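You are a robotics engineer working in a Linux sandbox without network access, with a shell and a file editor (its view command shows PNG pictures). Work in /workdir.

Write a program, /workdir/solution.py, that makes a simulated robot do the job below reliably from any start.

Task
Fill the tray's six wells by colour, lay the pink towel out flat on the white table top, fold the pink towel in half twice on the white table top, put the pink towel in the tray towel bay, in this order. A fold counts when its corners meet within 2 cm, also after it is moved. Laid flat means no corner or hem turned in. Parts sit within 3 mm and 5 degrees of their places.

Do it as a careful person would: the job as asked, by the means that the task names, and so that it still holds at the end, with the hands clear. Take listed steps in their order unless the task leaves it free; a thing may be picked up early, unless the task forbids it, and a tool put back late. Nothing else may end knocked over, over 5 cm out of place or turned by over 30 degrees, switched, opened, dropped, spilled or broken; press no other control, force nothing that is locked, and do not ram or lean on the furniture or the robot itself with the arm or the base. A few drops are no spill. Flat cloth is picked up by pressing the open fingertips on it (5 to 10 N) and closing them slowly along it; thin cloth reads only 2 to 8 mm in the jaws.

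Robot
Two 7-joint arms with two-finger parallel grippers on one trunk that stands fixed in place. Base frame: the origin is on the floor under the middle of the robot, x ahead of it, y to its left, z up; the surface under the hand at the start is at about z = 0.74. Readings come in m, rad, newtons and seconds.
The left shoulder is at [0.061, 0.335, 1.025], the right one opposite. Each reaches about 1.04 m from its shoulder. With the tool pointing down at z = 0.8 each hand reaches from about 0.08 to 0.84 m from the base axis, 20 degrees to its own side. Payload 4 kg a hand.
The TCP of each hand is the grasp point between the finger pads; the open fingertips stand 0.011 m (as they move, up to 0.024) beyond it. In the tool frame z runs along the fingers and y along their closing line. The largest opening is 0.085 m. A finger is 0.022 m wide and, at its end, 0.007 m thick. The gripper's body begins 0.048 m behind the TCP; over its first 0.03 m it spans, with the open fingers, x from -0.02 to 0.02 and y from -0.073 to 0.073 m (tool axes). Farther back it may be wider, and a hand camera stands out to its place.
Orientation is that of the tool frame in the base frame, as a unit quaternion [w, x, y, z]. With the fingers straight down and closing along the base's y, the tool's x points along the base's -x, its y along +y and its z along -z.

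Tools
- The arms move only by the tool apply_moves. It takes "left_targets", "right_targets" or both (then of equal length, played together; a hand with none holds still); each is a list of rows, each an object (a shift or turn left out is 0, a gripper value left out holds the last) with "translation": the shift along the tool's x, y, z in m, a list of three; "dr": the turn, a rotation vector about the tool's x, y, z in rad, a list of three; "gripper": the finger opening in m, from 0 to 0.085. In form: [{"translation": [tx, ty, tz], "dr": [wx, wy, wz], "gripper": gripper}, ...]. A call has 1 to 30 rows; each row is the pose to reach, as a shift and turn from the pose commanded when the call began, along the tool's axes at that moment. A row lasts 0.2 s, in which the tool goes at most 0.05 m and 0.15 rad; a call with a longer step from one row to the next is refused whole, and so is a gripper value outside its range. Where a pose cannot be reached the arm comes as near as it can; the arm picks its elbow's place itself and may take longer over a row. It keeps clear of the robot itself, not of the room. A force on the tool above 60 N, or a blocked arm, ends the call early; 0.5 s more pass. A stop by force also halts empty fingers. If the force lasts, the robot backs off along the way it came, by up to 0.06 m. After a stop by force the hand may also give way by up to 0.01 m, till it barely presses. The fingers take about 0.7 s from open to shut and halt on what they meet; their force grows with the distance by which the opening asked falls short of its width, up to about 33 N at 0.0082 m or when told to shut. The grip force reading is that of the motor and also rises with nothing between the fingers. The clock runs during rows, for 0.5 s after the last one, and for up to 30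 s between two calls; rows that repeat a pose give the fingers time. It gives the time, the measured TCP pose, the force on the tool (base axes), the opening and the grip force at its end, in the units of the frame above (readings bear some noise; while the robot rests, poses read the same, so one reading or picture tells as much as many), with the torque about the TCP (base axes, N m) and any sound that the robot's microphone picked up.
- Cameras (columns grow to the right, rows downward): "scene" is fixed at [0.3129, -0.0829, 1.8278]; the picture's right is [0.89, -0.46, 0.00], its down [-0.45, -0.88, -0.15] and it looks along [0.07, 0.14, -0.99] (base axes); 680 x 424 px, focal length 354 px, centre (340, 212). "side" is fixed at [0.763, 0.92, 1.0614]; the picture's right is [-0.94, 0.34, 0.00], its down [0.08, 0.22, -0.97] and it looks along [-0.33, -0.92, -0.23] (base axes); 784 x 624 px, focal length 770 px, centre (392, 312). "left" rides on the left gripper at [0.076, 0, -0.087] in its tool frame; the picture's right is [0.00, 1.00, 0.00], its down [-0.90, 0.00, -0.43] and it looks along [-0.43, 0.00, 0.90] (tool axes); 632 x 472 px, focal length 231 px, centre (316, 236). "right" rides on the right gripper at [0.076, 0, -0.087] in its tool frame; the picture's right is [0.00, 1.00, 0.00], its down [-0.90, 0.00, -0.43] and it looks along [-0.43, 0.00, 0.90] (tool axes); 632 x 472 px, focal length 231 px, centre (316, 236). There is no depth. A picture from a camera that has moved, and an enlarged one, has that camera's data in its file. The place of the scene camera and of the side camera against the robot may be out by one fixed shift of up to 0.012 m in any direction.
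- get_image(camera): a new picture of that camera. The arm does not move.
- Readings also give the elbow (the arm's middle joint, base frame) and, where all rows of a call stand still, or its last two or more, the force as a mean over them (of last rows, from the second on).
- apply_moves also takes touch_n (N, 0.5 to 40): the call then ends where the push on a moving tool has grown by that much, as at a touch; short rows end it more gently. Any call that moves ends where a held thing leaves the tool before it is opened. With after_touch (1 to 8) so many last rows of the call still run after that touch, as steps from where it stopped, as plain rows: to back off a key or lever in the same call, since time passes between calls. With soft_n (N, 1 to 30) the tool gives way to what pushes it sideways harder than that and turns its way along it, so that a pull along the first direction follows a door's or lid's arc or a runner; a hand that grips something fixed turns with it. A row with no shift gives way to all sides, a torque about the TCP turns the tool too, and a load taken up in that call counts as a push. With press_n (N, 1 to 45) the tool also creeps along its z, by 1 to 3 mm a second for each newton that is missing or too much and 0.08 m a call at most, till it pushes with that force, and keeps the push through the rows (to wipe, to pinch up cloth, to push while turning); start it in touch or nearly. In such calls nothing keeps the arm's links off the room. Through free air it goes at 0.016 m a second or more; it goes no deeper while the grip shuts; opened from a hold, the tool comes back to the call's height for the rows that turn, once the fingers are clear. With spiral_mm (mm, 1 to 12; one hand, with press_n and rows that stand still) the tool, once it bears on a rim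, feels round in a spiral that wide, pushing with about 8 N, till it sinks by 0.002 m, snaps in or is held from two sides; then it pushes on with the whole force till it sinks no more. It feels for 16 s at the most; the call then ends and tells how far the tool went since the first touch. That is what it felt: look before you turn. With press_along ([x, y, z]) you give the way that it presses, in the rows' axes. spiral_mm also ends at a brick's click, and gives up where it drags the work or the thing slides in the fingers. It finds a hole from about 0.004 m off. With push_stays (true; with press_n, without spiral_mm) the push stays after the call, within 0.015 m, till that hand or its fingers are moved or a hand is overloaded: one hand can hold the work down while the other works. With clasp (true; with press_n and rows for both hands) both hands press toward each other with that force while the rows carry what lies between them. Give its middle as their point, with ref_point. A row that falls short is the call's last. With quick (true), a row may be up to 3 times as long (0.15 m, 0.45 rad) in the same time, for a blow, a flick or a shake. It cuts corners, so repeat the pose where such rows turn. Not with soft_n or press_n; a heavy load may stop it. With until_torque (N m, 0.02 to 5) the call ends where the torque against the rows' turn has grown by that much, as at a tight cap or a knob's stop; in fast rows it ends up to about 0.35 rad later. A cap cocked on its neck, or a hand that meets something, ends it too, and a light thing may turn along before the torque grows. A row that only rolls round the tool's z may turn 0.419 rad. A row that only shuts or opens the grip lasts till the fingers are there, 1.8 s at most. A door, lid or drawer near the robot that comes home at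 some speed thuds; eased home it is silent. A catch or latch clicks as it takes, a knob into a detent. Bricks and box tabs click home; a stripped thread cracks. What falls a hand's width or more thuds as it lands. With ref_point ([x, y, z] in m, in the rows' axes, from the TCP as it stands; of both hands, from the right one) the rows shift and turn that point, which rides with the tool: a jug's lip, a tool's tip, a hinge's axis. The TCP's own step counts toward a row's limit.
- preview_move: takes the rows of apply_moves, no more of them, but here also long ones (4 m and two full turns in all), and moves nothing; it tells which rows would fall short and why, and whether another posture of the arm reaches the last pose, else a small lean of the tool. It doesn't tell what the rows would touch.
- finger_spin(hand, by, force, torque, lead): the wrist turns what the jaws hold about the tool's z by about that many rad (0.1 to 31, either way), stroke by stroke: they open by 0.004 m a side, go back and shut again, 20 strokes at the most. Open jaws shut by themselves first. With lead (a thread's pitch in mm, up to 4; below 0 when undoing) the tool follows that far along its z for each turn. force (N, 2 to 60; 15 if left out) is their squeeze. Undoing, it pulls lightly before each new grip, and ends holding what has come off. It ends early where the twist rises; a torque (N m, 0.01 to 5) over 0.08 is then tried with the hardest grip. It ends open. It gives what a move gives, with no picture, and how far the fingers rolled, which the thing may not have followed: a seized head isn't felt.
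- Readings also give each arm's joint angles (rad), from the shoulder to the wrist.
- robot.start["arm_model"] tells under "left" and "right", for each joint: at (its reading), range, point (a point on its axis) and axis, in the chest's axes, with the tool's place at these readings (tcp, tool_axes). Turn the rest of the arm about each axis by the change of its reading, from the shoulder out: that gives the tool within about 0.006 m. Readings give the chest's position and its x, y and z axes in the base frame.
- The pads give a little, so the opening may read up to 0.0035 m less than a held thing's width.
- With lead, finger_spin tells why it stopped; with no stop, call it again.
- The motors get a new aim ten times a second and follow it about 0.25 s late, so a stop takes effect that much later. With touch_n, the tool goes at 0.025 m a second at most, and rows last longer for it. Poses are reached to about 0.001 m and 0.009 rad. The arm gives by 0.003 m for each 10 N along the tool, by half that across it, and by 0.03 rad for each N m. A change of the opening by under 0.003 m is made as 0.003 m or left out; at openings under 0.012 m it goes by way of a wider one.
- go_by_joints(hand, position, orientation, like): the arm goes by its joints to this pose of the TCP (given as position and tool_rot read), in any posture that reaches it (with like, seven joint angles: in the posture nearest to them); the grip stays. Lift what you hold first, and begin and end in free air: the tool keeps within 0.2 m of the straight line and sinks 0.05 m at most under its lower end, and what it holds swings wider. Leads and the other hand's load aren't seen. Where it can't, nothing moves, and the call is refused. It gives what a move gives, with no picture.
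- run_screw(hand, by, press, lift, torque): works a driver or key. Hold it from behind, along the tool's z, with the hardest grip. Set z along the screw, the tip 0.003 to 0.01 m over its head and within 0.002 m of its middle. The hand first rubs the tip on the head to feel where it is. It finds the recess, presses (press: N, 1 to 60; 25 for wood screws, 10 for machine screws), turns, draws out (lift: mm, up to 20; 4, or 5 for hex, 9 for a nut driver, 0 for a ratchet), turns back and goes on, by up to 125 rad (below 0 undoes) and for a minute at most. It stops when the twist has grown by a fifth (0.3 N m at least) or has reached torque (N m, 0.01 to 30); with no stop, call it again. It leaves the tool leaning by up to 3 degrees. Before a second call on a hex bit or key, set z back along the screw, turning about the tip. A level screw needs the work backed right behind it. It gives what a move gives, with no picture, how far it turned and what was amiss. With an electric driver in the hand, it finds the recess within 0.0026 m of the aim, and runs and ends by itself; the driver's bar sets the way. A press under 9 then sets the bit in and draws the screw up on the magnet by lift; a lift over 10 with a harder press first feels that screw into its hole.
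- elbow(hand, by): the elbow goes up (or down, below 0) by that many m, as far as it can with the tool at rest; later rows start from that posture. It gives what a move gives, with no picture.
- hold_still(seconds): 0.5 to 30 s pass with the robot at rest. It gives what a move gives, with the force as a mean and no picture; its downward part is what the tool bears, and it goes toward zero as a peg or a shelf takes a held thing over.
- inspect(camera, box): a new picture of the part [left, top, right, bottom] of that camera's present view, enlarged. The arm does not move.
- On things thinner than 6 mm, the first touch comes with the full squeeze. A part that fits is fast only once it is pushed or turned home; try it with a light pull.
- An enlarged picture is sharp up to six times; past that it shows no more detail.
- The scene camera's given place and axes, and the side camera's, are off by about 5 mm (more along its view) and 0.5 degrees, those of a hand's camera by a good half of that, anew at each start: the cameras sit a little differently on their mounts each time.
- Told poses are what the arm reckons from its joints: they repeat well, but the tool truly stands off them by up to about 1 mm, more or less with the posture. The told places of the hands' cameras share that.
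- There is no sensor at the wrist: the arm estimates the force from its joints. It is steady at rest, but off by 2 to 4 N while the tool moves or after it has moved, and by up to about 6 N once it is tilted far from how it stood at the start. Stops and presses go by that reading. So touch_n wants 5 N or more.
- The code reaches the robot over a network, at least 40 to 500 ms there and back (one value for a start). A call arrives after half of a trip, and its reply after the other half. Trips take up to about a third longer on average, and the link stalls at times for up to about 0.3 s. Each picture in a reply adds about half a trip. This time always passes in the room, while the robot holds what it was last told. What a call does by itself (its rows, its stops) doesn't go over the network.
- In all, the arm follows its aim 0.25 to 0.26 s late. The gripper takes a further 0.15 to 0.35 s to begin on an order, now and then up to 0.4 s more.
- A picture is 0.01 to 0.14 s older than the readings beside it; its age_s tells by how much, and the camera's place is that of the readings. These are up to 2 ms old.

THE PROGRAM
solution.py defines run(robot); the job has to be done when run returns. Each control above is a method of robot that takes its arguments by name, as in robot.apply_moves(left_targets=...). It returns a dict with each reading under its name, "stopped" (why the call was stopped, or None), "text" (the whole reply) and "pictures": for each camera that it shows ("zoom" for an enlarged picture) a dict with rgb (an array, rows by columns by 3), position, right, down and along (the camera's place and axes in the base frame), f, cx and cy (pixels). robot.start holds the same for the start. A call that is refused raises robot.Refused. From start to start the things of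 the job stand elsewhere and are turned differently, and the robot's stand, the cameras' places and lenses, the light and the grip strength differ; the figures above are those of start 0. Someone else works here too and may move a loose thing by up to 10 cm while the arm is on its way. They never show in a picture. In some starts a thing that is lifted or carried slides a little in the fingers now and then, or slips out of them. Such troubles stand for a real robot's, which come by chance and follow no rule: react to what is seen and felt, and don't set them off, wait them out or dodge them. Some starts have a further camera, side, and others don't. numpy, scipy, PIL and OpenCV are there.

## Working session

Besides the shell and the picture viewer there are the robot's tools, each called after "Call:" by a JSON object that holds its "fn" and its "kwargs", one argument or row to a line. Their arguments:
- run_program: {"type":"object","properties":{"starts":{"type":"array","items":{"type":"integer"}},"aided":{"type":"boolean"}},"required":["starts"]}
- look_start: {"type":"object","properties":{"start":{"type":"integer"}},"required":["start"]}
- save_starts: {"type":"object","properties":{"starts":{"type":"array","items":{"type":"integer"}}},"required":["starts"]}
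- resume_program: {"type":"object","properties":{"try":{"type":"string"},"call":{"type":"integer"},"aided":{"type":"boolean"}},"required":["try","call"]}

Start 0 reads:
time: 0.0
left_position: [0.5037, 0.4895, 0.9922]
left_tool_rot: [0.0, 0.0, 1.0, 0.0]
left_force: [0.0, 0.0, 0.0]
left_torque: [0.0, 0.0, 0.0]
left_grip_width: 0.0853
left_grasp_force: 0.0
left_joint angles: [0.222, 0.536, 0.916, 1.506, -0.431, 1.312, -2.403]
left_elbow: [0.2749, 0.29, 1.3839]
right_position: [0.4564, -0.0473, 0.9971]
right_tool_rot: [-0.001, 0.0, 1.0, 0.0]
right_force: [0.0, 0.0, 0.0]
right_torque: [0.0, 0.0, 0.0]
right_grip_width: 0.0853
right_grasp_force: 0.0
right_joint angles: [0.405, 0.489, -0.337, 1.407, 0.162, 1.276, 2.389]
right_elbow: [0.242, -0.2579, 1.397]
chest position: [0.0, 0.0, 1.0248]
chest axes: [[1.0, 0.0004, 0.0], [-0.0004, 1.0, 0.0], [0.0, 0.0, 1.0]]
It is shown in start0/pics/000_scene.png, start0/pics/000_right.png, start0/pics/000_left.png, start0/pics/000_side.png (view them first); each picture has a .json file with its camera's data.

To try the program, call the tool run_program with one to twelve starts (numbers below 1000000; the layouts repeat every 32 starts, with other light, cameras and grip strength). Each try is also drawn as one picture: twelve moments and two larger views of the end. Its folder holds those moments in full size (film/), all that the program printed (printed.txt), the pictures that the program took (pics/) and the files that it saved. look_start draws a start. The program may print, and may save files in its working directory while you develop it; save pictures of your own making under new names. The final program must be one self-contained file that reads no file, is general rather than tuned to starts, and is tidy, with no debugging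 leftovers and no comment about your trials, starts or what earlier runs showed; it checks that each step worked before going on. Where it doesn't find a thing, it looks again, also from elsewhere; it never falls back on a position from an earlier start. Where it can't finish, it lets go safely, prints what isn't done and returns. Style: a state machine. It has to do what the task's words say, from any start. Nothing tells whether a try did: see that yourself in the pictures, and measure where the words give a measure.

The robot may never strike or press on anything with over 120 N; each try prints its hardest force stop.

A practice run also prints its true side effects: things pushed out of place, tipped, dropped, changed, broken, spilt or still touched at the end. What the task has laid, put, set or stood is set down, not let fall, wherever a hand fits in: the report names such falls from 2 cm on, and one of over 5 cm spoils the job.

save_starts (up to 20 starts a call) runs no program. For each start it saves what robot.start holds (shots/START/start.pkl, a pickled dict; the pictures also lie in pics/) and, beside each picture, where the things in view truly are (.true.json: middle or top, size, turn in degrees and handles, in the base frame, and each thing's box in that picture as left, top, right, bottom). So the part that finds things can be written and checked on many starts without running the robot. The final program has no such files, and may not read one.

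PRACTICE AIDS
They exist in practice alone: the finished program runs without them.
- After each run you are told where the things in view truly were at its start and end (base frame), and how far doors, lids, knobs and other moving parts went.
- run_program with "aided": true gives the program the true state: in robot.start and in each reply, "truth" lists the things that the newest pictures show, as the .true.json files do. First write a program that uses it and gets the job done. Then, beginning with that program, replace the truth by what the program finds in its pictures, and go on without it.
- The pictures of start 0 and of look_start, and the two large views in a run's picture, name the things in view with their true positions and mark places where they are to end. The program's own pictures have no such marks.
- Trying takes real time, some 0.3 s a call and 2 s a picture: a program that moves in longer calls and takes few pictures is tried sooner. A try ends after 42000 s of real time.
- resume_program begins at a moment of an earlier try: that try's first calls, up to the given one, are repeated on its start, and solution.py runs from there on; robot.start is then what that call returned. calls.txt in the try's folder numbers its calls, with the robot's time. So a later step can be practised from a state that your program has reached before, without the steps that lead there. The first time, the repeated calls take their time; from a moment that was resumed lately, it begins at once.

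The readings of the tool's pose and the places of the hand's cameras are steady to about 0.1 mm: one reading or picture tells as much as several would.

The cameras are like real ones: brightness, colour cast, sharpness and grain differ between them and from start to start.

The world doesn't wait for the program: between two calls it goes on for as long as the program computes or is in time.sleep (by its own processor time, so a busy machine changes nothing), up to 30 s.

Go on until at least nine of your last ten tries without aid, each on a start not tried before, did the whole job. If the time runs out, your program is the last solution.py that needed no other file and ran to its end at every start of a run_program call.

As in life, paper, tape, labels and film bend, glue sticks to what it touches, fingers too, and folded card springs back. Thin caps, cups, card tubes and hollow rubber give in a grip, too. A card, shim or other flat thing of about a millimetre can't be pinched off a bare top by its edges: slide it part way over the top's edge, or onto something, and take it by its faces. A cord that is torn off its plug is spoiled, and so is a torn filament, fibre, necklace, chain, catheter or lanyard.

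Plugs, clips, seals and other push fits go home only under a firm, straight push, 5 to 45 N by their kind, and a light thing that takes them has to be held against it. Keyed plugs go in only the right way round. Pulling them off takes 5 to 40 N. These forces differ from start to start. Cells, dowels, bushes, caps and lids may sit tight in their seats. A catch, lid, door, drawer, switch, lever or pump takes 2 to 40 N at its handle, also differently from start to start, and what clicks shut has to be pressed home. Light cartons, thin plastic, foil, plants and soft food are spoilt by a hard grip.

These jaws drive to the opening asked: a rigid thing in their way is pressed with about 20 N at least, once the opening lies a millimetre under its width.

```bash
cd /workdir; ls -laR . | head -50; for f in start0/pics/*.json; do echo $f; cat $f; echo; done; nproc; free -g; python3 -c "import cv2, scipy, numpy; print(cv2.__version__, scipy.__version__, numpy.__version__)"; python3 --version; pip list 2>/dev/null
```

```text
.:
total 16
drwxr-xr-x  4 agent agent 4096 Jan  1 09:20 .
drwxr-xr-x 22 root  root  4096 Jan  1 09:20 ..
drwxr-xr-x  2 agent agent 4096 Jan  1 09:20 pics
drwxr-xr-x  3 agent agent 4096 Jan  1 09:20 start0

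./pics:
total 8
drwxr-xr-x 2 agent agent 4096 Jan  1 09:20 .
drwxr-xr-x 4 agent agent 4096 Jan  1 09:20 ..

./start0:
total 12
drwxr-xr-x 3 agent agent 4096 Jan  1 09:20 .
drwxr-xr-x 4 agent agent 4096 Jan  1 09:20 ..
drwxr-xr-x 2 agent agent 4096 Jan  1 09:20 pics

./start0/pics:
total 1768
drwxr-xr-x 2 agent agent   4096 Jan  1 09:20 .
drwxr-xr-x 3 agent agent   4096 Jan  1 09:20 ..
-rw-r--r-- 1 agent agent    196 Jan  1  1970 000_left.json
-rw-r--r-- 1 agent agent 344698 Jan  1  1970 000_left.png
-rw-r--r-- 1 agent agent    198 Jan  1  1970 000_right.json
-rw-r--r-- 1 agent agent 436449 Jan  1  1970 000_right.png
-rw-r--r-- 1 agent agent    198 Jan  1  1970 000_scene.json
-rw-r--r-- 1 agent agent 403788 Jan  1  1970 000_scene.png
-rw-r--r-- 1 agent agent    194 Jan  1  1970 000_side.json
-rw-r--r-- 1 agent agent 592681 Jan  1  1970 000_side.png
start0/pics/000_left.json
{"position": [0.4276, 0.4882, 1.0793], "right": [-0.0004, 1.0, -0.0004], "down": [0.9032, 0.0005, 0.4292], "along": [0.4292, -0.0002, -0.9032], "f": 231.2, "cx": 316.0, "cy": 236.0, "age_s": 0.04}
start0/pics/000_right.json
{"position": [0.3799, -0.0475, 1.0842], "right": [-0.0004, 1.0, -0.0005], "down": [0.9039, 0.0006, 0.4278], "along": [0.4278, -0.0003, -0.9039], "f": 231.2, "cx": 316.0, "cy": 236.0, "age_s": 0.048}
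start0/pics/000_scene.json
{"position": [0.3129, -0.0829, 1.8278], "right": [0.8892, -0.4576, 0.0], "down": [-0.4521, -0.8785, -0.1544], "along": [0.0707, 0.1373, -0.988], "f": 353.5, "cx": 340.0, "cy": 212.0, "age_s": 0.025}
start0/pics/000_side.json
{"position": [0.763, 0.92, 1.0614], "right": [-0.9407, 0.3393, 0.0], "down": [0.0777, 0.2154, -0.9734], "along": [-0.3303, -0.9157, -0.229], "f": 769.6, "cx": 392.0, "cy": 312.0, "age_s": 0.024}
2
               total        used        free      shared  buff/cache   available
Mem:               3           0           3           0           0           3
Swap:              0           0           0
4.12.0 1.16.1 2.3.5
Python 3.13.15
```

View /workdir/start0/pics/000_scene.png

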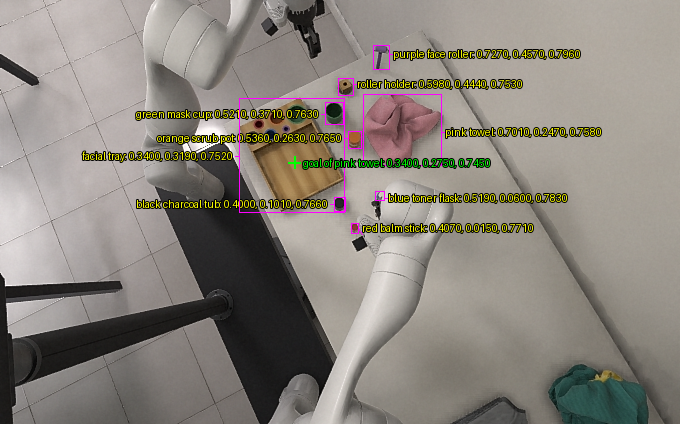

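View /workdir/start0/pics/000_right.png

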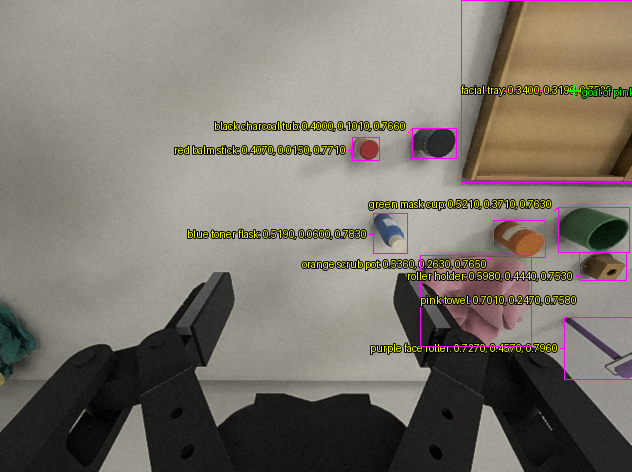

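View /workdir/start0/pics/000_left.png

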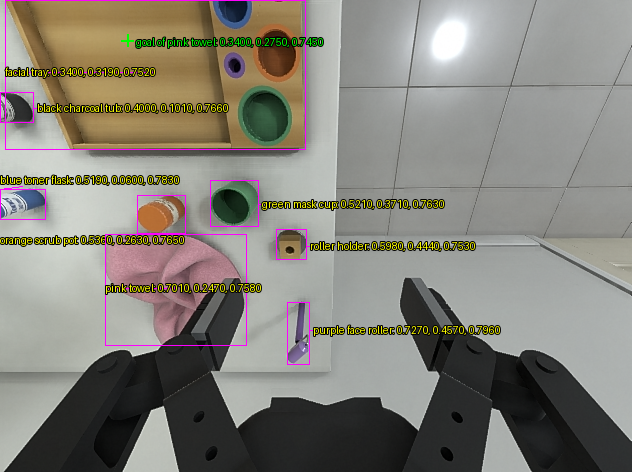

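View /workdir/start0/pics/000_side.png

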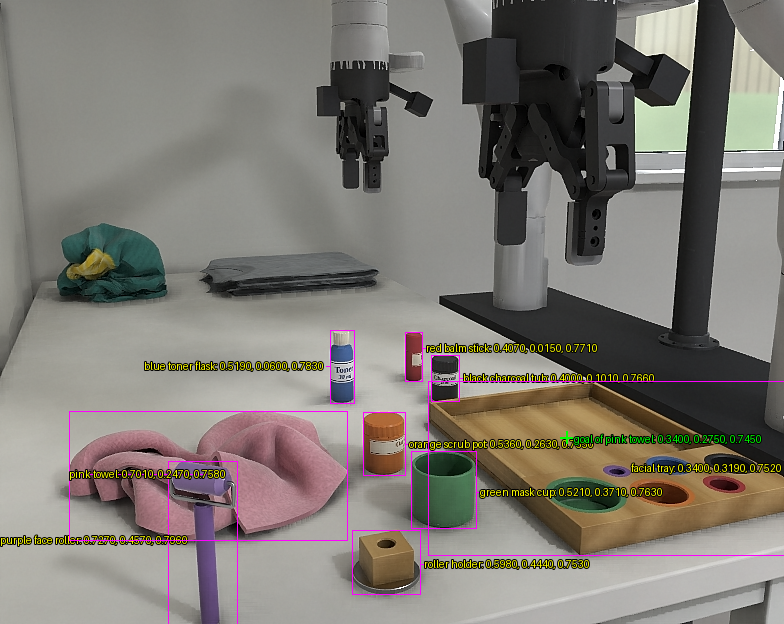

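Call:
{"fn": "save_starts", "kwargs": {
  "starts": [0,1,2,3,4,5,6,7,8,9,10,11,12,13,14,15,16,17,18,19]
}}

```text
shots/0: start.pkl, pics/000_scene.true.json, pics/000_right.true.json, pics/000_left.true.json, pics/000_side.true.json
shots/1: start.pkl, pics/000_scene.true.json, pics/000_right.true.json, pics/000_left.true.json, pics/000_side.true.json
shots/2: start.pkl, pics/000_scene.true.json, pics/000_right.true.json, pics/000_left.true.json, pics/000_side.true.json
shots/3: start.pkl, pics/000_scene.true.json, pics/000_right.true.json, pics/000_left.true.json, pics/000_side.true.json
shots/4: start.pkl, pics/000_scene.true.json, pics/000_right.true.json, pics/000_left.true.json, pics/000_side.true.json
shots/5: start.pkl, pics/000_scene.true.json, pics/000_right.true.json, pics/000_left.true.json, pics/000_side.true.json
shots/6: start.pkl, pics/000_scene.true.json, pics/000_right.true.json, pics/000_left.true.json, pics/000_side.true.json
shots/7: start.pkl, pics/000_scene.true.json, pics/000_right.true.json, pics/000_left.true.json, pics/000_side.true.json
shots/8: start.pkl, pics/000_scene.true.json, pics/000_right.true.json, pics/000_left.true.json, pics/000_side.true.json
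shots/9: start.pkl, pics/000_scene.true.json, pics/000_right.true.json, pics/000_left.true.json, pics/000_side.true.json
shots/10: start.pkl, pics/000_scene.true.json, pics/000_right.true.json, pics/000_left.true.json, pics/000_side.true.json
shots/11: start.pkl, pics/000_scene.true.json, pics/000_right.true.json, pics/000_left.true.json, pics/000_side.true.json
shots/12: start.pkl, pics/000_scene.true.json, pics/000_right.true.json, pics/000_left.true.json, pics/000_side.true.json
shots/13: start.pkl, pics/000_scene.true.json, pics/000_right.true.json, pics/000_left.true.json, pics/000_side.true.json
shots/14: start.pkl, pics/000_scene.true.json, pics/000_right.true.json, pics/000_left.true.json, pics/000_side.true.json
shots/15: start.pkl, pics/000_scene.true.json, pics/000_right.true.json, pics/000_left.true.json, pics/000_side.true.json
shots/16: start.pkl, pics/000_scene.true.json, pics/000_right.true.json, pics/000_left.true.json, pics/000_side.true.json
shots/17: start.pkl, pics/000_scene.true.json, pics/000_right.true.json, pics/000_left.true.json, pics/000_side.true.json
shots/18: start.pkl, pics/000_scene.true.json, pics/000_right.true.json, pics/000_left.true.json, pics/000_side.true.json
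shots/19: start.pkl, pics/000_scene.true.json, pics/000_right.true.json, pics/000_left.true.json, pics/000_side.true.json
```

```bash
cd /workdir; ls -R shots/0; cat shots/0/pics/000_scene.true.json; echo; cat shots/0/pics/000_left.true.json; python3 -c "
import pickle
d=pickle.load(open('shots/0/start.pkl','rb'))
for k,v in d.items():
    if k=='pictures':
        for c,p in v.items(): print(c,{a:(b if a!='rgb' else b.shape) for a,b in p.items()})
    else: print(k,repr(v))
"
```

```text
shots/0:
pics
start.pkl

shots/0/pics:
000_left.json
000_left.png
000_left.true.json
000_right.json
000_right.png
000_right.true.json
000_scene.json
000_scene.png
000_scene.true.json
000_side.json
000_side.png
000_side.true.json
{"time_s": 0.0, "things": [{"name": "green mask cup", "centre": [0.521, 0.371, 0.763], "size": [0.054, 0.054, 0.046], "yaw": -109.0, "tilt": 0, "foot_top_z": [0.74, 0.786], "box": [325, 102, 343, 124]}, {"name": "orange scrub pot", "centre": [0.536, 0.263, 0.765], "size": [0.04, 0.04, 0.05], "yaw": -120.0, "tilt": 0, "foot_top_z": [0.74, 0.79], "box": [348, 131, 361, 148]}, {"name": "blue toner flask", "centre": [0.519, 0.06, 0.783], "size": [0.028, 0.028, 0.086], "yaw": -178.0, "tilt": 0, "foot_top_z": [0.74, 0.826], "box": [375, 191, 384, 200]}, {"name": "black charcoal tub", "centre": [0.4, 0.101, 0.766], "size": [0.033, 0.033, 0.052], "yaw": 156.0, "tilt": 0, "foot_top_z": [0.74, 0.792], "box": [334, 197, 345, 211]}, {"name": "red balm stick", "centre": [0.407, 0.015, 0.771], "size": [0.022, 0.022, 0.062], "yaw": -91.0, "tilt": 0, "foot_top_z": [0.74, 0.802], "box": [351, 223, 358, 233]}, {"name": "purple face roller", "centre": [0.727, 0.457, 0.796], "size": [0.05, 0.018, 0.113], "yaw": 141.0, "tilt": 0, "foot_top_z": [0.74, 0.853], "box": [373, 45, 389,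 69]}, {"name": "pink towel", "centre": [0.701, 0.247, 0.758], "corners": [[0.583, 0.292, 0.753], [0.597, 0.149, 0.743], [0.818, 0.212, 0.768], [0.728, 0.346, 0.744]], "top_z": 0.797, "own_corners": [[0.716, 0.259, 0.743], [0.82, 0.229, 0.743], [0.614, 0.176, 0.743], [0.686, 0.359, 0.748]], "lies_open": 0.37, "box": [363, 94, 441, 165]}, {"name": "white table top", "top": [0.558, -0.206, 0.74], "size": [1.423, 0.72], "yaw": 90.0}, {"name": "tray towel bay", "top": [0.34, 0.275, 0.745], "size": [0.202, 0.204], "yaw": 90.0}, {"name": "roller holder", "centre": [0.598, 0.444, 0.753], "size": [0.05, 0.05, 0.026], "yaw": -90.0, "tilt": 0, "foot_top_z": [0.74, 0.766], "box": [338, 78, 353, 95]}, {"name": "facial tray", "centre": [0.34, 0.319, 0.752], "size": [0.304, 0.218, 0.024], "yaw": -90.0, "tilt": 0, "foot_top_z": [0.74, 0.764], "box": [239, 98, 344, 212]}]}
{"time_s": 0.0, "things": [{"name": "green mask cup", "centre": [0.521, 0.371, 0.763], "size": [0.054, 0.054, 0.046], "yaw": -109.0, "tilt": 0, "foot_top_z": [0.74, 0.786], "box": [210, 180, 258, 226]}, {"name": "orange scrub pot", "centre": [0.536, 0.263, 0.765], "size": [0.04, 0.04, 0.05], "yaw": -120.0, "tilt": 0, "foot_top_z": [0.74, 0.79], "box": [137, 195, 185, 233]}, {"name": "blue toner flask", "centre": [0.519, 0.06, 0.783], "size": [0.028, 0.028, 0.086], "yaw": -178.0, "tilt": 0, "foot_top_z": [0.74, 0.826], "box": [0, 189, 45, 219]}, {"name": "black charcoal tub", "centre": [0.4, 0.101, 0.766], "size": [0.033, 0.033, 0.052], "yaw": 156.0, "tilt": 0, "foot_top_z": [0.74, 0.792], "box": [0, 92, 33, 122]}, {"name": "red balm stick", "centre": [0.407, 0.015, 0.771], "size": [0.022, 0.022, 0.062], "yaw": -91.0, "tilt": 0, "foot_top_z": [0.74, 0.802]}, {"name": "purple face roller", "centre": [0.727, 0.457, 0.796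], "size": [0.05, 0.018, 0.113], "yaw": 141.0, "tilt": 0, "foot_top_z": [0.74, 0.853], "box": [287, 302, 309, 364]}, {"name": "pink towel", "centre": [0.701, 0.247, 0.758], "corners": [[0.583, 0.292, 0.753], [0.597, 0.149, 0.743], [0.818, 0.212, 0.768], [0.728, 0.346, 0.744]], "top_z": 0.797, "own_corners": [[0.716, 0.259, 0.743], [0.82, 0.229, 0.743], [0.614, 0.176, 0.743], [0.686, 0.359, 0.748]], "lies_open": 0.37, "box": [105, 234, 246, 345]}, {"name": "white table top", "top": [0.558, -0.206, 0.74], "size": [1.423, 0.72], "yaw": 90.0}, {"name": "tray towel bay", "top": [0.34, 0.275, 0.745], "size": [0.202, 0.204], "yaw": 90.0}, {"name": "roller holder", "centre": [0.598, 0.444, 0.753], "size": [0.05, 0.05, 0.026], "yaw": -90.0, "tilt": 0, "foot_top_z": [0.74, 0.766], "box": [276, 229, 306, 259]}, {"name": "facial tray", "centre": [0.34, 0.319, 0.752], "size": [0.304, 0.218, 0.024], "yaw": -90.0, "tilt": 0, "foot_top_z": [0.74, 0.764], "box": [5, 0, 305, 149]}]}stopped None
text 'time: 0.0\nleft_position: [0.5037, 0.4895, 0.9922]\nleft_tool_rot: [0.0, 0.0, 1.0, 0.0]\nleft_force: [0.0, 0.0, 0.0]\nleft_torque: [0.0, 0.0, 0.0]\nleft_grip_width: 0.0853\nleft_grasp_force: 0.0\nleft_joint angles: [0.222, 0.536, 0.916, 1.506, -0.431, 1.312, -2.403]\nleft_elbow: [0.2749, 0.29, 1.3839]\nright_position: [0.4564, -0.0473, 0.9971]\nright_tool_rot: [-0.001, 0.0, 1.0, 0.0]\nright_force: [0.0, 0.0, 0.0]\nright_torque: [0.0, 0.0, 0.0]\nright_grip_width: 0.0853\nright_grasp_force: 0.0\nright_joint angles: [0.405, 0.489, -0.337, 1.407, 0.162, 1.276, 2.389]\nright_elbow: [0.242, -0.2579, 1.397]\nchest position: [0.0, 0.0, 1.0248]\nchest axes: [[1.0, 0.0004, 0.0], [-0.0004, 1.0, 0.0], [0.0, 0.0, 1.0]]'
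time 0.0
left_position [0.5037, 0.4895, 0.9922]
left_tool_rot [0.0, 0.0, 1.0, 0.0]
left_force [0.0, 0.0, 0.0]
left_torque [0.0, 0.0, 0.0]
left_grip_width 0.0853
left_grasp_force 0.0
left_joint angles [0.222, 0.536, 0.916, 1.506, -0.431, 1.312, -2.403]
left_elbow [0.2749, 0.29, 1.3839]
right_position [0.4564, -0.0473, 0.9971]
right_tool_rot [-0.001, 0.0, 1.0, 0.0]
right_force [0.0, 0.0, 0.0]
right_torque [0.0, 0.0, 0.0]
right_grip_width 0.0853
right_grasp_force 0.0
right_joint angles [0.405, 0.489, -0.337, 1.407, 0.162, 1.276, 2.389]
right_elbow [0.242, -0.2579, 1.397]
chest position [0.0, 0.0, 1.0248]
chest axes [[1.0, 0.0004, 0.0], [-0.0004, 1.0, 0.0], [0.0, 0.0, 1.0]]
scene {'position': array([ 0.3129, -0.0829,  1.8278]), 'right': array([ 0.8892, -0.4576,  0.    ]), 'down': array([-0.4521, -0.8785, -0.1544]), 'along': array([ 0.0707,  0.1373, -0.988 ]), 'f': 353.5, 'cx': 340.0, 'cy': 212.0, 'age_s': 0.025, 'rgb': (424, 680, 3)}
right {'position': array([ 0.3799, -0.0475,  1.0842]), 'right': array([-4.e-04,  1.e+00, -5.e-04]), 'down': array([9.039e-01, 6.000e-04, 4.278e-01]), 'along': array([ 4.278e-01, -3.000e-04, -9.039e-01]), 'f': 231.2, 'cx': 316.0, 'cy': 236.0, 'age_s': 0.048, 'rgb': (472, 632, 3)}
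left {'position': array([0.4276, 0.4882, 1.0793]), 'right': array([-4.e-04,  1.e+00, -4.e-04]), 'down': array([9.032e-01, 5.000e-04, 4.292e-01]), 'along': array([ 4.292e-01, -2.000e-04, -9.032e-01]), 'f': 231.2, 'cx': 316.0, 'cy': 236.0, 'age_s': 0.04, 'rgb': (472, 632, 3)}
side {'position': array([0.763 , 0.92  , 1.0614]), 'right': array([-0.9407,  0.3393,  0.    ]), 'down': array([ 0.0777,  0.2154, -0.9734]), 'along': array([-0.3303, -0.9157, -0.229 ]), 'f': 769.6, 'cx': 392.0, 'cy': 312.0, 'age_s': 0.024, 'rgb': (624, 784, 3)}
arm_model {'left': {'at': [0.22148, 0.53512, 0.91682, 1.50674, -0.43162, 1.31301, -2.40367], 'range': [[-3.05433, 3.05433], [-2.19911, 2.19911], [-3.05433, 3.05433], [0.03491, 2.53073], [-3.05433, 3.05433], [-2.04204, 2.04204], [-3.05433, 3.05433]], 'point': [[0.06, 0.33, -0.1284], [0.0612, 0.3352, 0.0], [0.1672, 0.3179, 0.181], [0.2753, 0.2896, 0.3594], [0.4278, 0.4205, 0.3037], [0.5037, 0.4893, 0.2768], [0.5038, 0.4892, 0.1093]], 'axis': [[0.0, 0.0, -1.0], [0.2198, 0.9756, 0.0], [0.4975, -0.1121, 0.8602], [-0.5323, 0.7435, 0.4047], [0.7153, 0.6507, -0.2546], [-0.6729, 0.7397, 0.0001], [0.0002, 0.0004, -1.0]], 'slides': [False, False, False, False, False, False, False], 'tcp': [0.5039, 0.4892, -0.0327], 'tool_axes': [[-1.0, -0.0002, -0.0002], [-0.0002, 1.0, 0.0004], [0.0002, 0.0004, -1.0]]}, 'right': {'at': [0.40527, 0.48817, -0.33702, 1.40604, 0.16144, 1.27549, 2.38918], 'range': [[-3.05433, 3.05433], [-2.19911, 2.19911], [-3.05433, 3.05433], [0.03491, 2.53073], [-3.05433, 3.05433], [-2.04204, 2.04204], [-3.05433, 3.05433]], 'point': [[0.06, -0.33, -0.1284], [0.0621, -0.3349, 0.0], [0.1553, -0.3019, 0.1858], [0.2419, -0.2582, 0.3726], [0.3833, -0.117, 0.3127], [0.4571, -0.0476, 0.2818], [0.4567, -0.0474, 0.1144]], 'axis': [[0.0, 0.0, 1.0], [-0.3942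, 0.919, 0.0], [-0.4311, -0.1849, -0.8832], [-0.6404, 0.7522, 0.1551], [-0.6977, -0.6542, 0.2918], [-0.6837, 0.7298, 0.0013], [0.0015, -0.0003, 1.0]], 'slides': [False, False, False, False, False, False, False], 'tcp': [0.4565, -0.0474, -0.0277], 'tool_axes': [[-1.0, -0.0004, 0.0015], [-0.0004, 1.0, 0.0003], [-0.0015, 0.0003, -1.0]]}}
```

Call:
{"fn": "save_starts", "kwargs": {
  "starts": [20,21,22,23,24,25,26,27,28,29,30,31]
}}

```text
shots/20: start.pkl, pics/000_scene.true.json, pics/000_right.true.json, pics/000_left.true.json, pics/000_side.true.json
shots/21: start.pkl, pics/000_scene.true.json, pics/000_right.true.json, pics/000_left.true.json, pics/000_side.true.json
shots/22: start.pkl, pics/000_scene.true.json, pics/000_right.true.json, pics/000_left.true.json, pics/000_side.true.json
shots/23: start.pkl, pics/000_scene.true.json, pics/000_right.true.json, pics/000_left.true.json, pics/000_side.true.json
shots/24: start.pkl, pics/000_scene.true.json, pics/000_right.true.json, pics/000_left.true.json, pics/000_side.true.json
shots/25: start.pkl, pics/000_scene.true.json, pics/000_right.true.json, pics/000_left.true.json, pics/000_side.true.json
shots/26: start.pkl, pics/000_scene.true.json, pics/000_right.true.json, pics/000_left.true.json, pics/000_side.true.json
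shots/27: start.pkl, pics/000_scene.true.json, pics/000_right.true.json, pics/000_left.true.json, pics/000_side.true.json
shots/28: start.pkl, pics/000_scene.true.json, pics/000_right.true.json, pics/000_left.true.json, pics/000_side.true.json
shots/29: start.pkl, pics/000_scene.true.json, pics/000_right.true.json, pics/000_left.true.json, pics/000_side.true.json
shots/30: start.pkl, pics/000_scene.true.json, pics/000_right.true.json, pics/000_left.true.json, pics/000_side.true.json
shots/31: start.pkl, pics/000_scene.true.json, pics/000_right.true.json, pics/000_left.true.json, pics/000_side.true.json
```

```bash
cd /workdir; mkdir -p dev; cat > dev/summ.py <<'E'
import pickle,json,glob,numpy as np
for s in range(32):
    d=pickle.load(open(f'shots/{s}/start.pkl','rb'))
    th={}
    for f in glob.glob(f'shots/{s}/pics/*.true.json'):
        for t in json.load(open(f))['things']: th[t['name']]=t
    print('==',s,'L',d['left_position'],'R',d['right_position'],'chest',d['chest position'],{c:(p['rgb'].shape[:2],p['f']) for c,p in d['pictures'].items()}, d['pictures']['scene']['position'])
    for n,t in th.items():
        print('   ',n,t.get('centre',t.get('top')),t.get('size'),t.get('yaw'),t.get('tilt',''),t.get('lies_open',''),t.get('top_z',''))
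E
python3 dev/summ.py | head -150
```

```text
== 0 L [0.5037, 0.4895, 0.9922] R [0.4564, -0.0473, 0.9971] chest [0.0, 0.0, 1.0248] {'scene': ((424, 680), 353.5), 'right': ((472, 632), 231.2), 'left': ((472, 632), 231.2), 'side': ((624, 784), 769.6)} [ 0.3129 -0.0829  1.8278]
    green mask cup [0.521, 0.371, 0.763] [0.054, 0.054, 0.046] -109.0 0  
    orange scrub pot [0.536, 0.263, 0.765] [0.04, 0.04, 0.05] -120.0 0  
    blue toner flask [0.519, 0.06, 0.783] [0.028, 0.028, 0.086] -178.0 0  
    black charcoal tub [0.4, 0.101, 0.766] [0.033, 0.033, 0.052] 156.0 0  
    red balm stick [0.407, 0.015, 0.771] [0.022, 0.022, 0.062] -91.0 0  
    purple face roller [0.727, 0.457, 0.796] [0.05, 0.018, 0.113] 141.0 0  
    pink towel [0.701, 0.247, 0.758] None None  0.37 0.797
    white table top [0.558, -0.206, 0.74] [1.423, 0.72] 90.0   
    tray towel bay [0.34, 0.275, 0.745] [0.202, 0.204] 90.0   
    roller holder [0.598, 0.444, 0.753] [0.05, 0.05, 0.026] -90.0 0  
    facial tray [0.34, 0.319, 0.752] [0.304, 0.218, 0.024] -90.0 0  
== 1 L [0.5078, 0.3693, 0.9794] R [0.4488, -0.1016, 1.0431] chest [-0.0, -0.0002, 1.0246] {'scene': ((424, 680), 582.5), 'right': ((472, 632), 231.2), 'left': ((472, 632), 231.2), 'side': ((624, 784), 769.3)} [0.5844 0.0299 1.8613]
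    green mask cup [0.557, 0.434, 0.763] [0.054, 0.054, 0.046] 33.0 0  
    orange scrub pot [0.748, 0.481, 0.765] [0.04, 0.04, 0.05] 139.0 0  
    blue toner flask [0.663, 0.136, 0.783] [0.028, 0.028, 0.086] 2.0 0  
    black charcoal tub [0.411, -0.031, 0.766] [0.033, 0.033, 0.052] 137.0 0  
    red balm stick [0.607, 0.006, 0.771] [0.022, 0.022, 0.062] 175.0 0  
    purple face roller [0.552, 0.197, 0.796] [0.05, 0.018, 0.113] 123.0 0  
    pink towel [0.802, 0.269, 0.759] None None  0.37 0.798
    white table top [0.608, -0.206, 0.74] [1.423, 0.72] 90.0   
    tray towel bay [0.39, 0.275, 0.745] [0.202, 0.204] 90.0   
    facial tray [0.39, 0.319, 0.752] [0.304, 0.218, 0.024] -90.0 0  
    roller holder [0.648, 0.444, 0.753] [0.05, 0.05, 0.026] -90.0 0  
== 2 L [0.4845, 0.4189, 0.985] R [0.3723, -0.0531, 1.0472] chest [0.0, 0.0001, 1.0247] {'scene': ((424, 680), 526.0), 'right': ((472, 632), 231.2), 'left': ((472, 632), 231.2), 'side': ((624, 784), 712.1)} [ 0.7438 -0.1738  1.7238]
    green mask cup [0.526, 0.431, 0.763] [0.054, 0.054, 0.046] -87.0 0  
    orange scrub pot [0.551, 0.327, 0.765] [0.04, 0.04, 0.05] 77.0 0  
    blue toner flask [0.341, 0.08, 0.783] [0.028, 0.028, 0.086] 14.0 0  
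    black charcoal tub [0.594, 0.09, 0.766] [0.033, 0.033, 0.052] 93.0 0  
    red balm stick [0.507, 0.145, 0.771] [0.022, 0.022, 0.062] 171.0 0  
    purple face roller [0.556, 0.195, 0.796] [0.05, 0.018, 0.113] -64.0 0  
    pink towel [0.714, 0.217, 0.758] None None  0.37 0.796
    white table top [0.558, -0.206, 0.74] [1.423, 0.72] 90.0   
    tray towel bay [0.34, 0.275, 0.745] [0.202, 0.204] 90.0   
    roller holder [0.598, 0.444, 0.753] [0.05, 0.05, 0.026] -90.0 0  
    facial tray [0.34, 0.319, 0.752] [0.304, 0.218, 0.024] -90.0 0  
== 3 L [0.4255, 0.3397, 1.0779] R [0.5235, -0.1439, 0.9798] chest [-0.0001, -0.0002, 1.0246] {'scene': ((424, 680), 380.1), 'right': ((472, 632), 231.2), 'left': ((472, 632), 231.2), 'side': ((624, 784), 700.6)} [0.6158 0.0281 1.8607]
    green mask cup [0.511, 0.274, 0.763] [0.054, 0.054, 0.046] -94.0 0  
    orange scrub pot [0.58, 0.265, 0.765] [0.04, 0.04, 0.05] -85.0 0  
    blue toner flask [0.761, 0.356, 0.783] [0.028, 0.028, 0.086] 35.0 0  
    black charcoal tub [0.499, -0.05, 0.766] [0.033, 0.033, 0.052] 168.0 0  
    red balm stick [0.525, 0.207, 0.771] [0.022, 0.022, 0.062] -36.0 0  
    purple face roller [0.403, -0.033, 0.796] [0.05, 0.018, 0.113] 44.0 0  
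    pink towel [0.743, 0.14, 0.759] None None  0.36 0.795
    white table top [0.558, -0.306, 0.74] [1.423, 0.72] 90.0   
    tray towel bay [0.34, 0.175, 0.745] [0.202, 0.204] 90.0   
    facial tray [0.34, 0.219, 0.752] [0.304, 0.218, 0.024] -90.0 0  
    roller holder [0.598, 0.344, 0.753] [0.05, 0.05, 0.026] -90.0 0  
== 4 L [0.4521, 0.3022, 1.0346] R [0.5211, -0.154, 1.0187] chest [-0.0002, -0.0001, 1.0249] {'scene': ((424, 680), 446.8), 'right': ((472, 632), 231.2), 'left': ((472, 632), 231.2), 'side': ((624, 784), 670.1)} [ 0.5696 -0.0666  1.8533]
    green mask cup [0.558, 0.133, 0.763] [0.054, 0.054, 0.046] 152.0 0  
    orange scrub pot [0.569, 0.326, 0.765] [0.04, 0.04, 0.05] -94.0 0  
    blue toner flask [0.492, 0.012, 0.783] [0.028, 0.028, 0.086] -157.0 0  
    black charcoal tub [0.584, 0.264, 0.766] [0.033, 0.033, 0.052] 23.0 0  
    red balm stick [0.368, -0.005, 0.771] [0.022, 0.022, 0.062] 34.0 0  
    purple face roller [0.745, 0.424, 0.796] [0.05, 0.018, 0.113] -105.0 0  
    pink towel [0.818, 0.198, 0.759] None None  0.37 0.795
    white table top [0.608, -0.256, 0.74] [1.423, 0.72] 90.0   
    tray towel bay [0.39, 0.225, 0.745] [0.202, 0.204] 90.0   
    facial tray [0.39, 0.269, 0.752] [0.304, 0.218, 0.024] -90.0 0  
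    roller holder [0.648, 0.394, 0.753] [0.05, 0.05, 0.026] -90.0 0  
== 5 L [0.4162, 0.3501, 1.0735] R [0.3757, -0.0187, 1.0557] chest [-0.0, -0.0, 1.0249] {'scene': ((424, 680), 395.4), 'right': ((472, 632), 231.2), 'left': ((472, 632), 231.2), 'side': ((624, 784), 857.2)} [ 0.5245 -0.0587  1.7998]
    green mask cup [0.543, 0.45, 0.763] [0.054, 0.054, 0.046] 83.0 0  
    orange scrub pot [0.578, 0.367, 0.765] [0.04, 0.04, 0.05] -115.0 0  
    blue toner flask [0.578, 0.236, 0.783] [0.028, 0.028, 0.086] 80.0 0  
    black charcoal tub [0.567, 0.003, 0.766] [0.033, 0.033, 0.052] 43.0 0  
    red balm stick [0.704, 0.155, 0.771] [0.022, 0.022, 0.062] -126.0 0  
    purple face roller [0.61, 0.452, 0.796] [0.05, 0.018, 0.113] -130.0 0  
    pink towel [0.78, 0.25, 0.759] None None  0.38 0.796
    white table top [0.608, -0.206, 0.74] [1.423, 0.72] 90.0   
    tray towel bay [0.39, 0.275, 0.745] [0.202, 0.204] 90.0   
    facial tray [0.39, 0.319, 0.752] [0.304, 0.218, 0.024] -90.0 0  
    roller holder [0.648, 0.444, 0.753] [0.05, 0.05, 0.026] -90.0 0  
== 6 L [0.497, 0.3822, 0.9986] R [0.4516, -0.0857, 1.0669] chest [-0.0002, 0.0002, 1.0247] {'scene': ((424, 680), 504.6), 'right': ((472, 632), 231.2), 'left': ((472, 632), 231.2), 'side': ((624, 784), 857.2)} [ 0.3145 -0.1159  2.2092]
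    green mask cup [0.497, 0.355, 0.763] [0.054, 0.054, 0.046] -88.0 0  
    orange scrub pot [0.496, 0.273, 0.765] [0.04, 0.04, 0.05] -115.0 0  
    blue toner flask [0.565, 0.095, 0.783] [0.028, 0.028, 0.086] -26.0 0  
    black charcoal tub [0.632, -0.067, 0.766] [0.033, 0.033, 0.052] 56.0 0  
    red balm stick [0.593, 0.023, 0.771] [0.022, 0.022, 0.062] 32.0 0  
    purple face roller [0.766, 0.399, 0.796] [0.05, 0.018, 0.113] -25.0 0  
    pink towel [0.757, 0.215, 0.758] None None  0.37 0.794
    white table top [0.558, -0.256, 0.74] [1.423, 0.72] 90.0   
    tray towel bay [0.34, 0.225, 0.745] [0.202, 0.204] 90.0   
    roller holder [0.598, 0.394, 0.753] [0.05, 0.05, 0.026] -90.0 0  
    facial tray [0.34, 0.269, 0.752] [0.304, 0.218, 0.024] -90.0 0  
== 7 L [0.4891, 0.2363, 0.9802] R [0.5295, -0.1214, 1.022] chest [-0.0001, -0.0001, 1.0248] {'scene': ((424, 680), 426.8), 'right': ((472, 632), 231.2), 'left': ((472, 632), 231.2), 'side': ((624, 784), 857.2)} [ 0.6501 -0.2335  1.8274]
    green mask cup [0.575, 0.258, 0.763] [0.054, 0.054, 0.046] -115.0 0  
    orange scrub pot [0.594, 0.17, 0.765] [0.04, 0.04, 0.05] -65.0 0  
    blue toner flask [0.631, -0.052, 0.783] [0.028, 0.028, 0.086] 108.0 0  
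    black charcoal tub [0.457, -0.136, 0.766] [0.033, 0.033, 0.052] 30.0 0  
    red balm stick [0.545, 0.098, 0.771] [0.022, 0.022, 0.062] 125.0 0  
    purple face roller [0.801, 0.312, 0.796] [0.05, 0.018, 0.113] -161.0 0  
    pink towel [0.772, 0.115, 0.761] None None  0.29 0.806
    white table top [0.608, -0.306, 0.74] [1.423, 0.72] 90.0   
    tray towel bay [0.39, 0.175, 0.745] [0.202, 0.204] 90.0   
    facial tray [0.39, 0.219, 0.752] [0.304, 0.218, 0.024] -90.0 0  
    roller holder [0.648, 0.343, 0.753] [0.05, 0.05, 0.026] -90.0 0  
== 8 L [0.4829, 0.4003, 1.0319] R [0.4458, -0.1139, 1.0604] chest [0.0001, -0.0, 1.0248] {'scene': ((424, 680), 491.7), 'right': ((472, 632), 231.2), 'left': ((472, 632), 231.2), 'side': ((624, 784), 685.7)} [ 0.7848 -0.1971  1.7508]
    green mask cup [0.614, 0.389, 0.763] [0.054, 0.054, 0.046] 172.0 0  
    orange scrub pot [0.619, 0.221, 0.765] [0.04, 0.04, 0.05] 102.0 0  
    blue toner flask [0.459, -0.008, 0.783] [0.028, 0.028, 0.086] 112.0 0  
    black charcoal tub [0.595, 0.311, 0.766] [0.033, 0.033, 0.052] -44.0 0  
    red balm stick [0.642, 0.118, 0.771] [0.022, 0.022, 0.062] -128.0 0  
    purple face roller [0.582, -0.029, 0.796] [0.05, 0.018, 0.113] -175.0 0  
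    pink towel [0.826, 0.206, 0.758] None None  0.37 0.795
    white table top [0.658, -0.256, 0.74] [1.423, 0.72] 90.0   
    tray towel bay [0.44, 0.225, 0.745] [0.202, 0.204] 90.0   
    facial tray [0.44, 0.269, 0.752] [0.304, 0.218, 0.024] -90.0 0  
    roller holder [0.698, 0.394, 0.753] [0.05, 0.05, 0.026] -90.0 0  
== 9 L [0.5189, 0.269, 0.9833] R [0.5208, -0.1578, 0.9978] chest [0.0001, 0.0002, 1.0248] {'scene': ((424, 680), 449.0), 'right': ((472, 632), 231.2), 'left': ((472, 632), 231.2), 'side': ((624, 784), 609.6)} [1.5090e-01 9.0000e-04 1.7938e+00]
    green mask cup [0.5, 0.358, 0.763] [0.054, 0.054, 0.046] -94.0 0  
    orange scrub pot [0.562, 0.266, 0.765] [0.04, 0.04, 0.05] -179.0 0  
    blue toner flask [0.537, 0.144, 0.783] [0.028, 0.028, 0.086] -68.0 0  
    black charcoal tub [0.49, -0.073, 0.766] [0.033, 0.033, 0.052] -114.0 0  
    red balm stick [0.533, 0.008, 0.771] [0.022, 0.022, 0.062] 6.0 0  
    purple face roller [0.732, 0.35, 0.796] [0.05, 0.018, 0.113] 13.0 0  
    pink towel [0.724, 0.131, 0.759] None None  0.38 0.797
    white table top [0.558, -0.306, 0.74] [1.423, 0.72] 90.0   
    tray towel bay [0.34, 0.175, 0.745] [0.202, 0.204] 90.0   
    roller holder [0.598, 0.344, 0.753] [0.05, 0.05, 0.026] -90.0 0  
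    facial tray [0.34, 0.219, 0.752] [0.304, 0.218, 0.024] -90.0 0  
== 10 L [0.4809, 0.4027, 1.027] R [0.4561, -0.0584, 1.0225] chest [-0.0002, 0.0, 1.0248] {'scene': ((424, 680), 353.2), 'right': ((472, 632), 231.2), 'left': ((472, 632), 231.2), 'side': ((624, 784), 655.4)} [0.4497 0.0747 1.81  ]
    green mask cup [0.57, 0.508, 0.763] [0.054, 0.054, 0.046] -27.0 0  
    orange scrub pot [0.576, 0.41, 0.765] [0.04, 0.04, 0.05] -97.0 0  
    blue toner flask [0.68, 0.08, 0.783] [0.028, 0.028, 0.086] -98.0 0  
    black charcoal tub [0.703, 0.149, 0.766] [0.033, 0.033, 0.052] -10.0 0  
    red balm stick [0.455, 0.131, 0.771] [0.022, 0.022, 0.062] -160.0 0  
    purple face roller [0.856, 0.376, 0.796] [0.05, 0.018, 0.113] 173.0 0  
    pink towel [0.765, 0.29, 0.759] None None  0.36 0.8
    white table top [0.608, -0.156, 0.74] [1.423, 0.72] 90.0   
    tray towel bay [0.39, 0.325, 0.745] [0.202, 0.204] 90.0   
    facial tray [0.39, 0.369, 0.752] [0.304, 0.218, 0.024] -90.0 0  
    roller holder [0.648, 0.493, 0.753] [0.05, 0.05, 0.026] -90.0 0  
== 11 L [0.4163, 0.195, 1.0838] R [0.4986, -0.2173, 1.0467] chest [-0.0002, 0.0, 1.0248] {'scene': ((424, 680), 403.4), 'right': ((472, 632), 231.2), 'left': ((472, 632), 231.2), 'side': ((624, 784), 681.8)} [0.7762 0.0111 1.7913]
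    green mask cup [0.629, 0.208, 0.763] [0.054, 0.054, 0.046] -115.0 0  
    orange scrub pot [0.619, 0.062, 0.765] [0.04, 0.04, 0.05] 146.0 0  
    blue toner flask [0.672, -0.014, 0.783] [0.028, 0.028, 0.086] 91.0 0  
    black charcoal tub [0.634, 0.132, 0.766] [0.033, 0.033, 0.052] -161.0 0  
    red balm stick [0.567, -0.111, 0.771] [0.022, 0.022, 0.062] 12.0 0  
    purple face roller [0.734, 0.315, 0.8] [0.05, 0.018, 0.113] -71.0 0  
    pink towel [0.801, 0.131, 0.759] None None  0.36 0.795
    white table top [0.658, -0.356, 0.74] [1.423, 0.72] 90.0   
    tray towel bay [0.44, 0.125, 0.745] [0.202, 0.204] 90.0   
    facial tray [0.44, 0.169, 0.752] [0.304, 0.218, 0.024] -90.0 0  
== 12 L [0.5233, 0.3523, 0.9895] R [0.375, -0.0352, 1.0139] chest [0.0, -0.0001, 1.0247] {'scene': ((424, 680), 476.9), 'right': ((472, 632), 231.2), 'left': ((472, 632), 231.2), 'side': ((624, 784), 857.2)} [ 0.6273 -0.229   1.791 ]
    green mask cup [0.504, 0.393, 0.763] [0.054, 0.054, 0.046] -90.0 0  
    orange scrub pot [0.569, 0.311, 0.765] [0.04, 0.04, 0.05] -40.0 0  
    blue toner flask [0.569, 0.08, 0.783] [0.028, 0.028, 0.086] 176.0 0  
    black charcoal tub [0.46, -0.049, 0.766] [0.033, 0.033, 0.052] 107.0 0  
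    red balm stick [0.501, 0.251, 0.771] [0.022, 0.022, 0.062] 82.0 0  
    purple face roller [0.664, 0.414, 0.796] [0.05, 0.018, 0.113] -84.0 0  Traceback (most recent call last):
  File "/workdir/dev/summ.py", line 9, in <module>
    print('   ',n,t.get('centre',t.get('top')),t.get('size'),t.get('yaw'),t.get('tilt',''),t.get('lies_open',''),t.get('top_z',''))
    ~~~~~^^^^^^^^^^^^^^^^^^^^^^^^^^^^^^^^^^^^^^^^^^^^^^^^^^^^^^^^^^^^^^^^^^^^^^^^^^^^^^^^^^^^^^^^^^^^^^^^^^^^^^^^^^^^^^^^^^^^^^^^^^
BrokenPipeError: [Errno 32] Broken pipe
```

```bash
cd /workdir; cat > dev/summ2.py <<'E'
import pickle,json,glob,numpy as np
for s in range(32):
    d=pickle.load(open(f'shots/{s}/start.pkl','rb'))
    th={}
    for f in glob.glob(f'shots/{s}/pics/*.true.json'):
        for t in json.load(open(f))['things']: th[t['name']]=t
    tr=th['facial tray']; ro=th['purple face roller']; tw=th['pink towel']
    print(s,'tray',tr['centre'][:2],tr['yaw'],'table',th['white table top']['top'],'roll',ro['centre'],ro['tilt'],'hold',th.get('roller holder',{}).get('centre',[0,0])[:2],'tw',tw['centre'][:2],tw['lies_open'],len(th),'side' in d['pictures'], [n for n,t in th.items() if t.get('tilt',0)])
E
python3 dev/summ2.py
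cat > dev/mont.py <<'E'
import sys,cv2,numpy as np
def mont(files,out,cols=3,w=None):
    ims=[cv2.imread(f) for f in files]
    if w: ims=[cv2.resize(i,(w,int(i.shape[0]*w/i.shape[1])),interpolation=cv2.INTER_AREA if w<i.shape[1] else cv2.INTER_CUBIC) for i in ims]
    H=max(i.shape[0] for i in ims);W=max(i.shape[1] for i in ims)
    rows=(len(ims)+cols-1)//cols
    M=np.zeros((H*rows,W*cols,3),np.uint8)
    for k,i in enumerate(ims):
        y,x=k//cols*H,k%cols*W
        M[y:y+i.shape[0],x:x+i.shape[1]]=i
        cv2.putText(M,files[k][-28:],(x+3,y+12),0,0.4,(0,255,255),1)
    cv2.imwrite(out,M)
if __name__=='__main__':
    mont(sys.argv[4:],sys.argv[1],int(sys.argv[2]),int(sys.argv[3]) or None)
E
python3 dev/mont.py dev/m1.png 3 0 shots/{1,2,3,4,5,6,7,8,9}/pics/000_scene.png; python3 dev/mont.py dev/m2.png 3 600 shots/{1,2,5,7,11,12}/pics/000_side.png
```

```text
0 tray [0.34, 0.319] -90.0 table [0.558, -0.206, 0.74] roll [0.727, 0.457, 0.796] 0 hold [0.598, 0.444] tw [0.701, 0.247] 0.37 11 True []
1 tray [0.39, 0.319] -90.0 table [0.608, -0.206, 0.74] roll [0.552, 0.197, 0.796] 0 hold [0.648, 0.444] tw [0.802, 0.269] 0.37 11 True []
2 tray [0.34, 0.319] -90.0 table [0.558, -0.206, 0.74] roll [0.556, 0.195, 0.796] 0 hold [0.598, 0.444] tw [0.714, 0.217] 0.37 11 True []
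3 tray [0.34, 0.219] -90.0 table [0.558, -0.306, 0.74] roll [0.403, -0.033, 0.796] 0 hold [0.598, 0.344] tw [0.743, 0.14] 0.36 11 True []
4 tray [0.39, 0.269] -90.0 table [0.608, -0.256, 0.74] roll [0.745, 0.424, 0.796] 0 hold [0.648, 0.394] tw [0.818, 0.198] 0.37 11 True []
5 tray [0.39, 0.319] -90.0 table [0.608, -0.206, 0.74] roll [0.61, 0.452, 0.796] 0 hold [0.648, 0.444] tw [0.78, 0.25] 0.38 11 True []
6 tray [0.34, 0.269] -90.0 table [0.558, -0.256, 0.74] roll [0.766, 0.399, 0.796] 0 hold [0.598, 0.394] tw [0.757, 0.215] 0.37 11 True []
7 tray [0.39, 0.219] -90.0 table [0.608, -0.306, 0.74] roll [0.801, 0.312, 0.796] 0 hold [0.648, 0.343] tw [0.772, 0.115] 0.29 11 True []
8 tray [0.44, 0.269] -90.0 table [0.658, -0.256, 0.74] roll [0.582, -0.029, 0.796] 0 hold [0.698, 0.394] tw [0.826, 0.206] 0.37 11 True []
9 tray [0.34, 0.219] -90.0 table [0.558, -0.306, 0.74] roll [0.732, 0.35, 0.796] 0 hold [0.598, 0.344] tw [0.724, 0.131] 0.38 11 True []
10 tray [0.39, 0.369] -90.0 table [0.608, -0.156, 0.74] roll [0.856, 0.376, 0.796] 0 hold [0.648, 0.493] tw [0.765, 0.29] 0.36 11 True []
11 tray [0.44, 0.169] -90.0 table [0.658, -0.356, 0.74] roll [0.734, 0.315, 0.8] 0 hold [0, 0] tw [0.801, 0.131] 0.36 10 True []
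12 tray [0.34, 0.269] -90.0 table [0.558, -0.256, 0.74] roll [0.664, 0.414, 0.796] 0 hold [0.598, 0.394] tw [0.728, 0.181] 0.37 11 True []
13 tray [0.39, 0.319] -90.0 table [0.608, -0.206, 0.74] roll [0.729, 0.458, 0.796] 0 hold [0.648, 0.443] tw [0.798, 0.235] 0.32 11 True []
14 tray [0.34, 0.269] -90.0 table [0.558, -0.256, 0.74] roll [0.688, 0.444, 0.796] 0 hold [0.598, 0.393] tw [0.746, 0.203] 0.35 11 True []
15 tray [0.39, 0.219] -90.0 table [0.608, -0.306, 0.74] roll [0.537, 0.398, 0.796] 0 hold [0.648, 0.344] tw [0.785, 0.145] 0.37 11 True []
16 tray [0.39, 0.219] -90.0 table [0.608, -0.306, 0.74] roll [0.697, 0.376, 0.796] 0 hold [0.648, 0.343] tw [0.763, 0.166] 0.38 11 True []
17 tray [0.34, 0.269] -90.0 table [0.558, -0.256, 0.74] roll [0.712, 0.409, 0.796] 0 hold [0.598, 0.393] tw [0.74, 0.197] 0.36 11 True []
18 tray [0.39, 0.269] -90.0 table [0.608, -0.256, 0.74] roll [0.81, 0.39, 0.796] 0 hold [0.648, 0.393] tw [0.79, 0.198] 0.36 11 True []
19 tray [0.39, 0.269] -90.0 table [0.608, -0.256, 0.74] roll [0.769, 0.411, 0.796] 0 hold [0.648, 0.393] tw [0.76, 0.219] 0.37 11 True []
20 tray [0.39, 0.269] -90.0 table [0.608, -0.256, 0.74] roll [0.805, 0.364, 0.796] 0 hold [0.648, 0.393] tw [0.781, 0.204] 0.37 11 True []
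21 tray [0.34, 0.219] -90.0 table [0.558, -0.306, 0.74] roll [0.668, 0.011, 0.796] 0 hold [0.598, 0.344] tw [0.713, 0.125] 0.37 11 True []
22 tray [0.34, 0.169] -90.0 table [0.558, -0.356, 0.74] roll [0.597, 0.319, 0.8] 0 hold [0.597, 0.318] tw [0.735, 0.117] 0.37 11 True []
23 tray [0.39, 0.269] -90.0 table [0.608, -0.256, 0.74] roll [0.78, 0.37, 0.796] 0 hold [0.648, 0.394] tw [0.796, 0.207] 0.35 11 True []
24 tray [0.39, 0.269] -90.0 table [0.608, -0.256, 0.74] roll [0.613, 0.283, 0.796] 0 hold [0.648, 0.393] tw [0.785, 0.217] 0.37 11 True []
25 tray [0.34, 0.269] -90.0 table [0.558, -0.256, 0.74] roll [0.484, 0.434, 0.796] 0 hold [0.598, 0.394] tw [0.74, 0.195] 0.31 11 True []
26 tray [0.44, 0.319] -90.0 table [0.658, -0.206, 0.74] roll [0.662, 0.125, 0.796] 0 hold [0.698, 0.444] tw [0.834, 0.263] 0.35 11 True []
27 tray [0.34, 0.219] -90.0 table [0.558, -0.306, 0.74] roll [0.573, 0.265, 0.796] 0 hold [0.598, 0.343] tw [0.746, 0.134] 0.37 11 True []
28 tray [0.34, 0.169] -90.0 table [0.558, -0.356, 0.74] roll [0.608, 0.355, 0.796] 0 hold [0.598, 0.294] tw [0.744, 0.077] 0.38 11 True []
29 tray [0.34, 0.169] -90.0 table [0.558, -0.356, 0.74] roll [0.726, 0.312, 0.796] 0 hold [0.598, 0.294] tw [0.683, 0.122] 0.37 11 True []
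30 tray [0.34, 0.219] -90.0 table [0.558, -0.306, 0.74] roll [0.607, 0.361, 0.8] 0 hold [0.607, 0.36] tw [0.701, 0.18] 0.36 11 True []
31 tray [0.44, 0.319] -90.0 table [0.658, -0.206, 0.74] roll [0.688, 0.489, 0.796] 0 hold [0.698, 0.443] tw [0.82, 0.208] 0.37 11 True []
```

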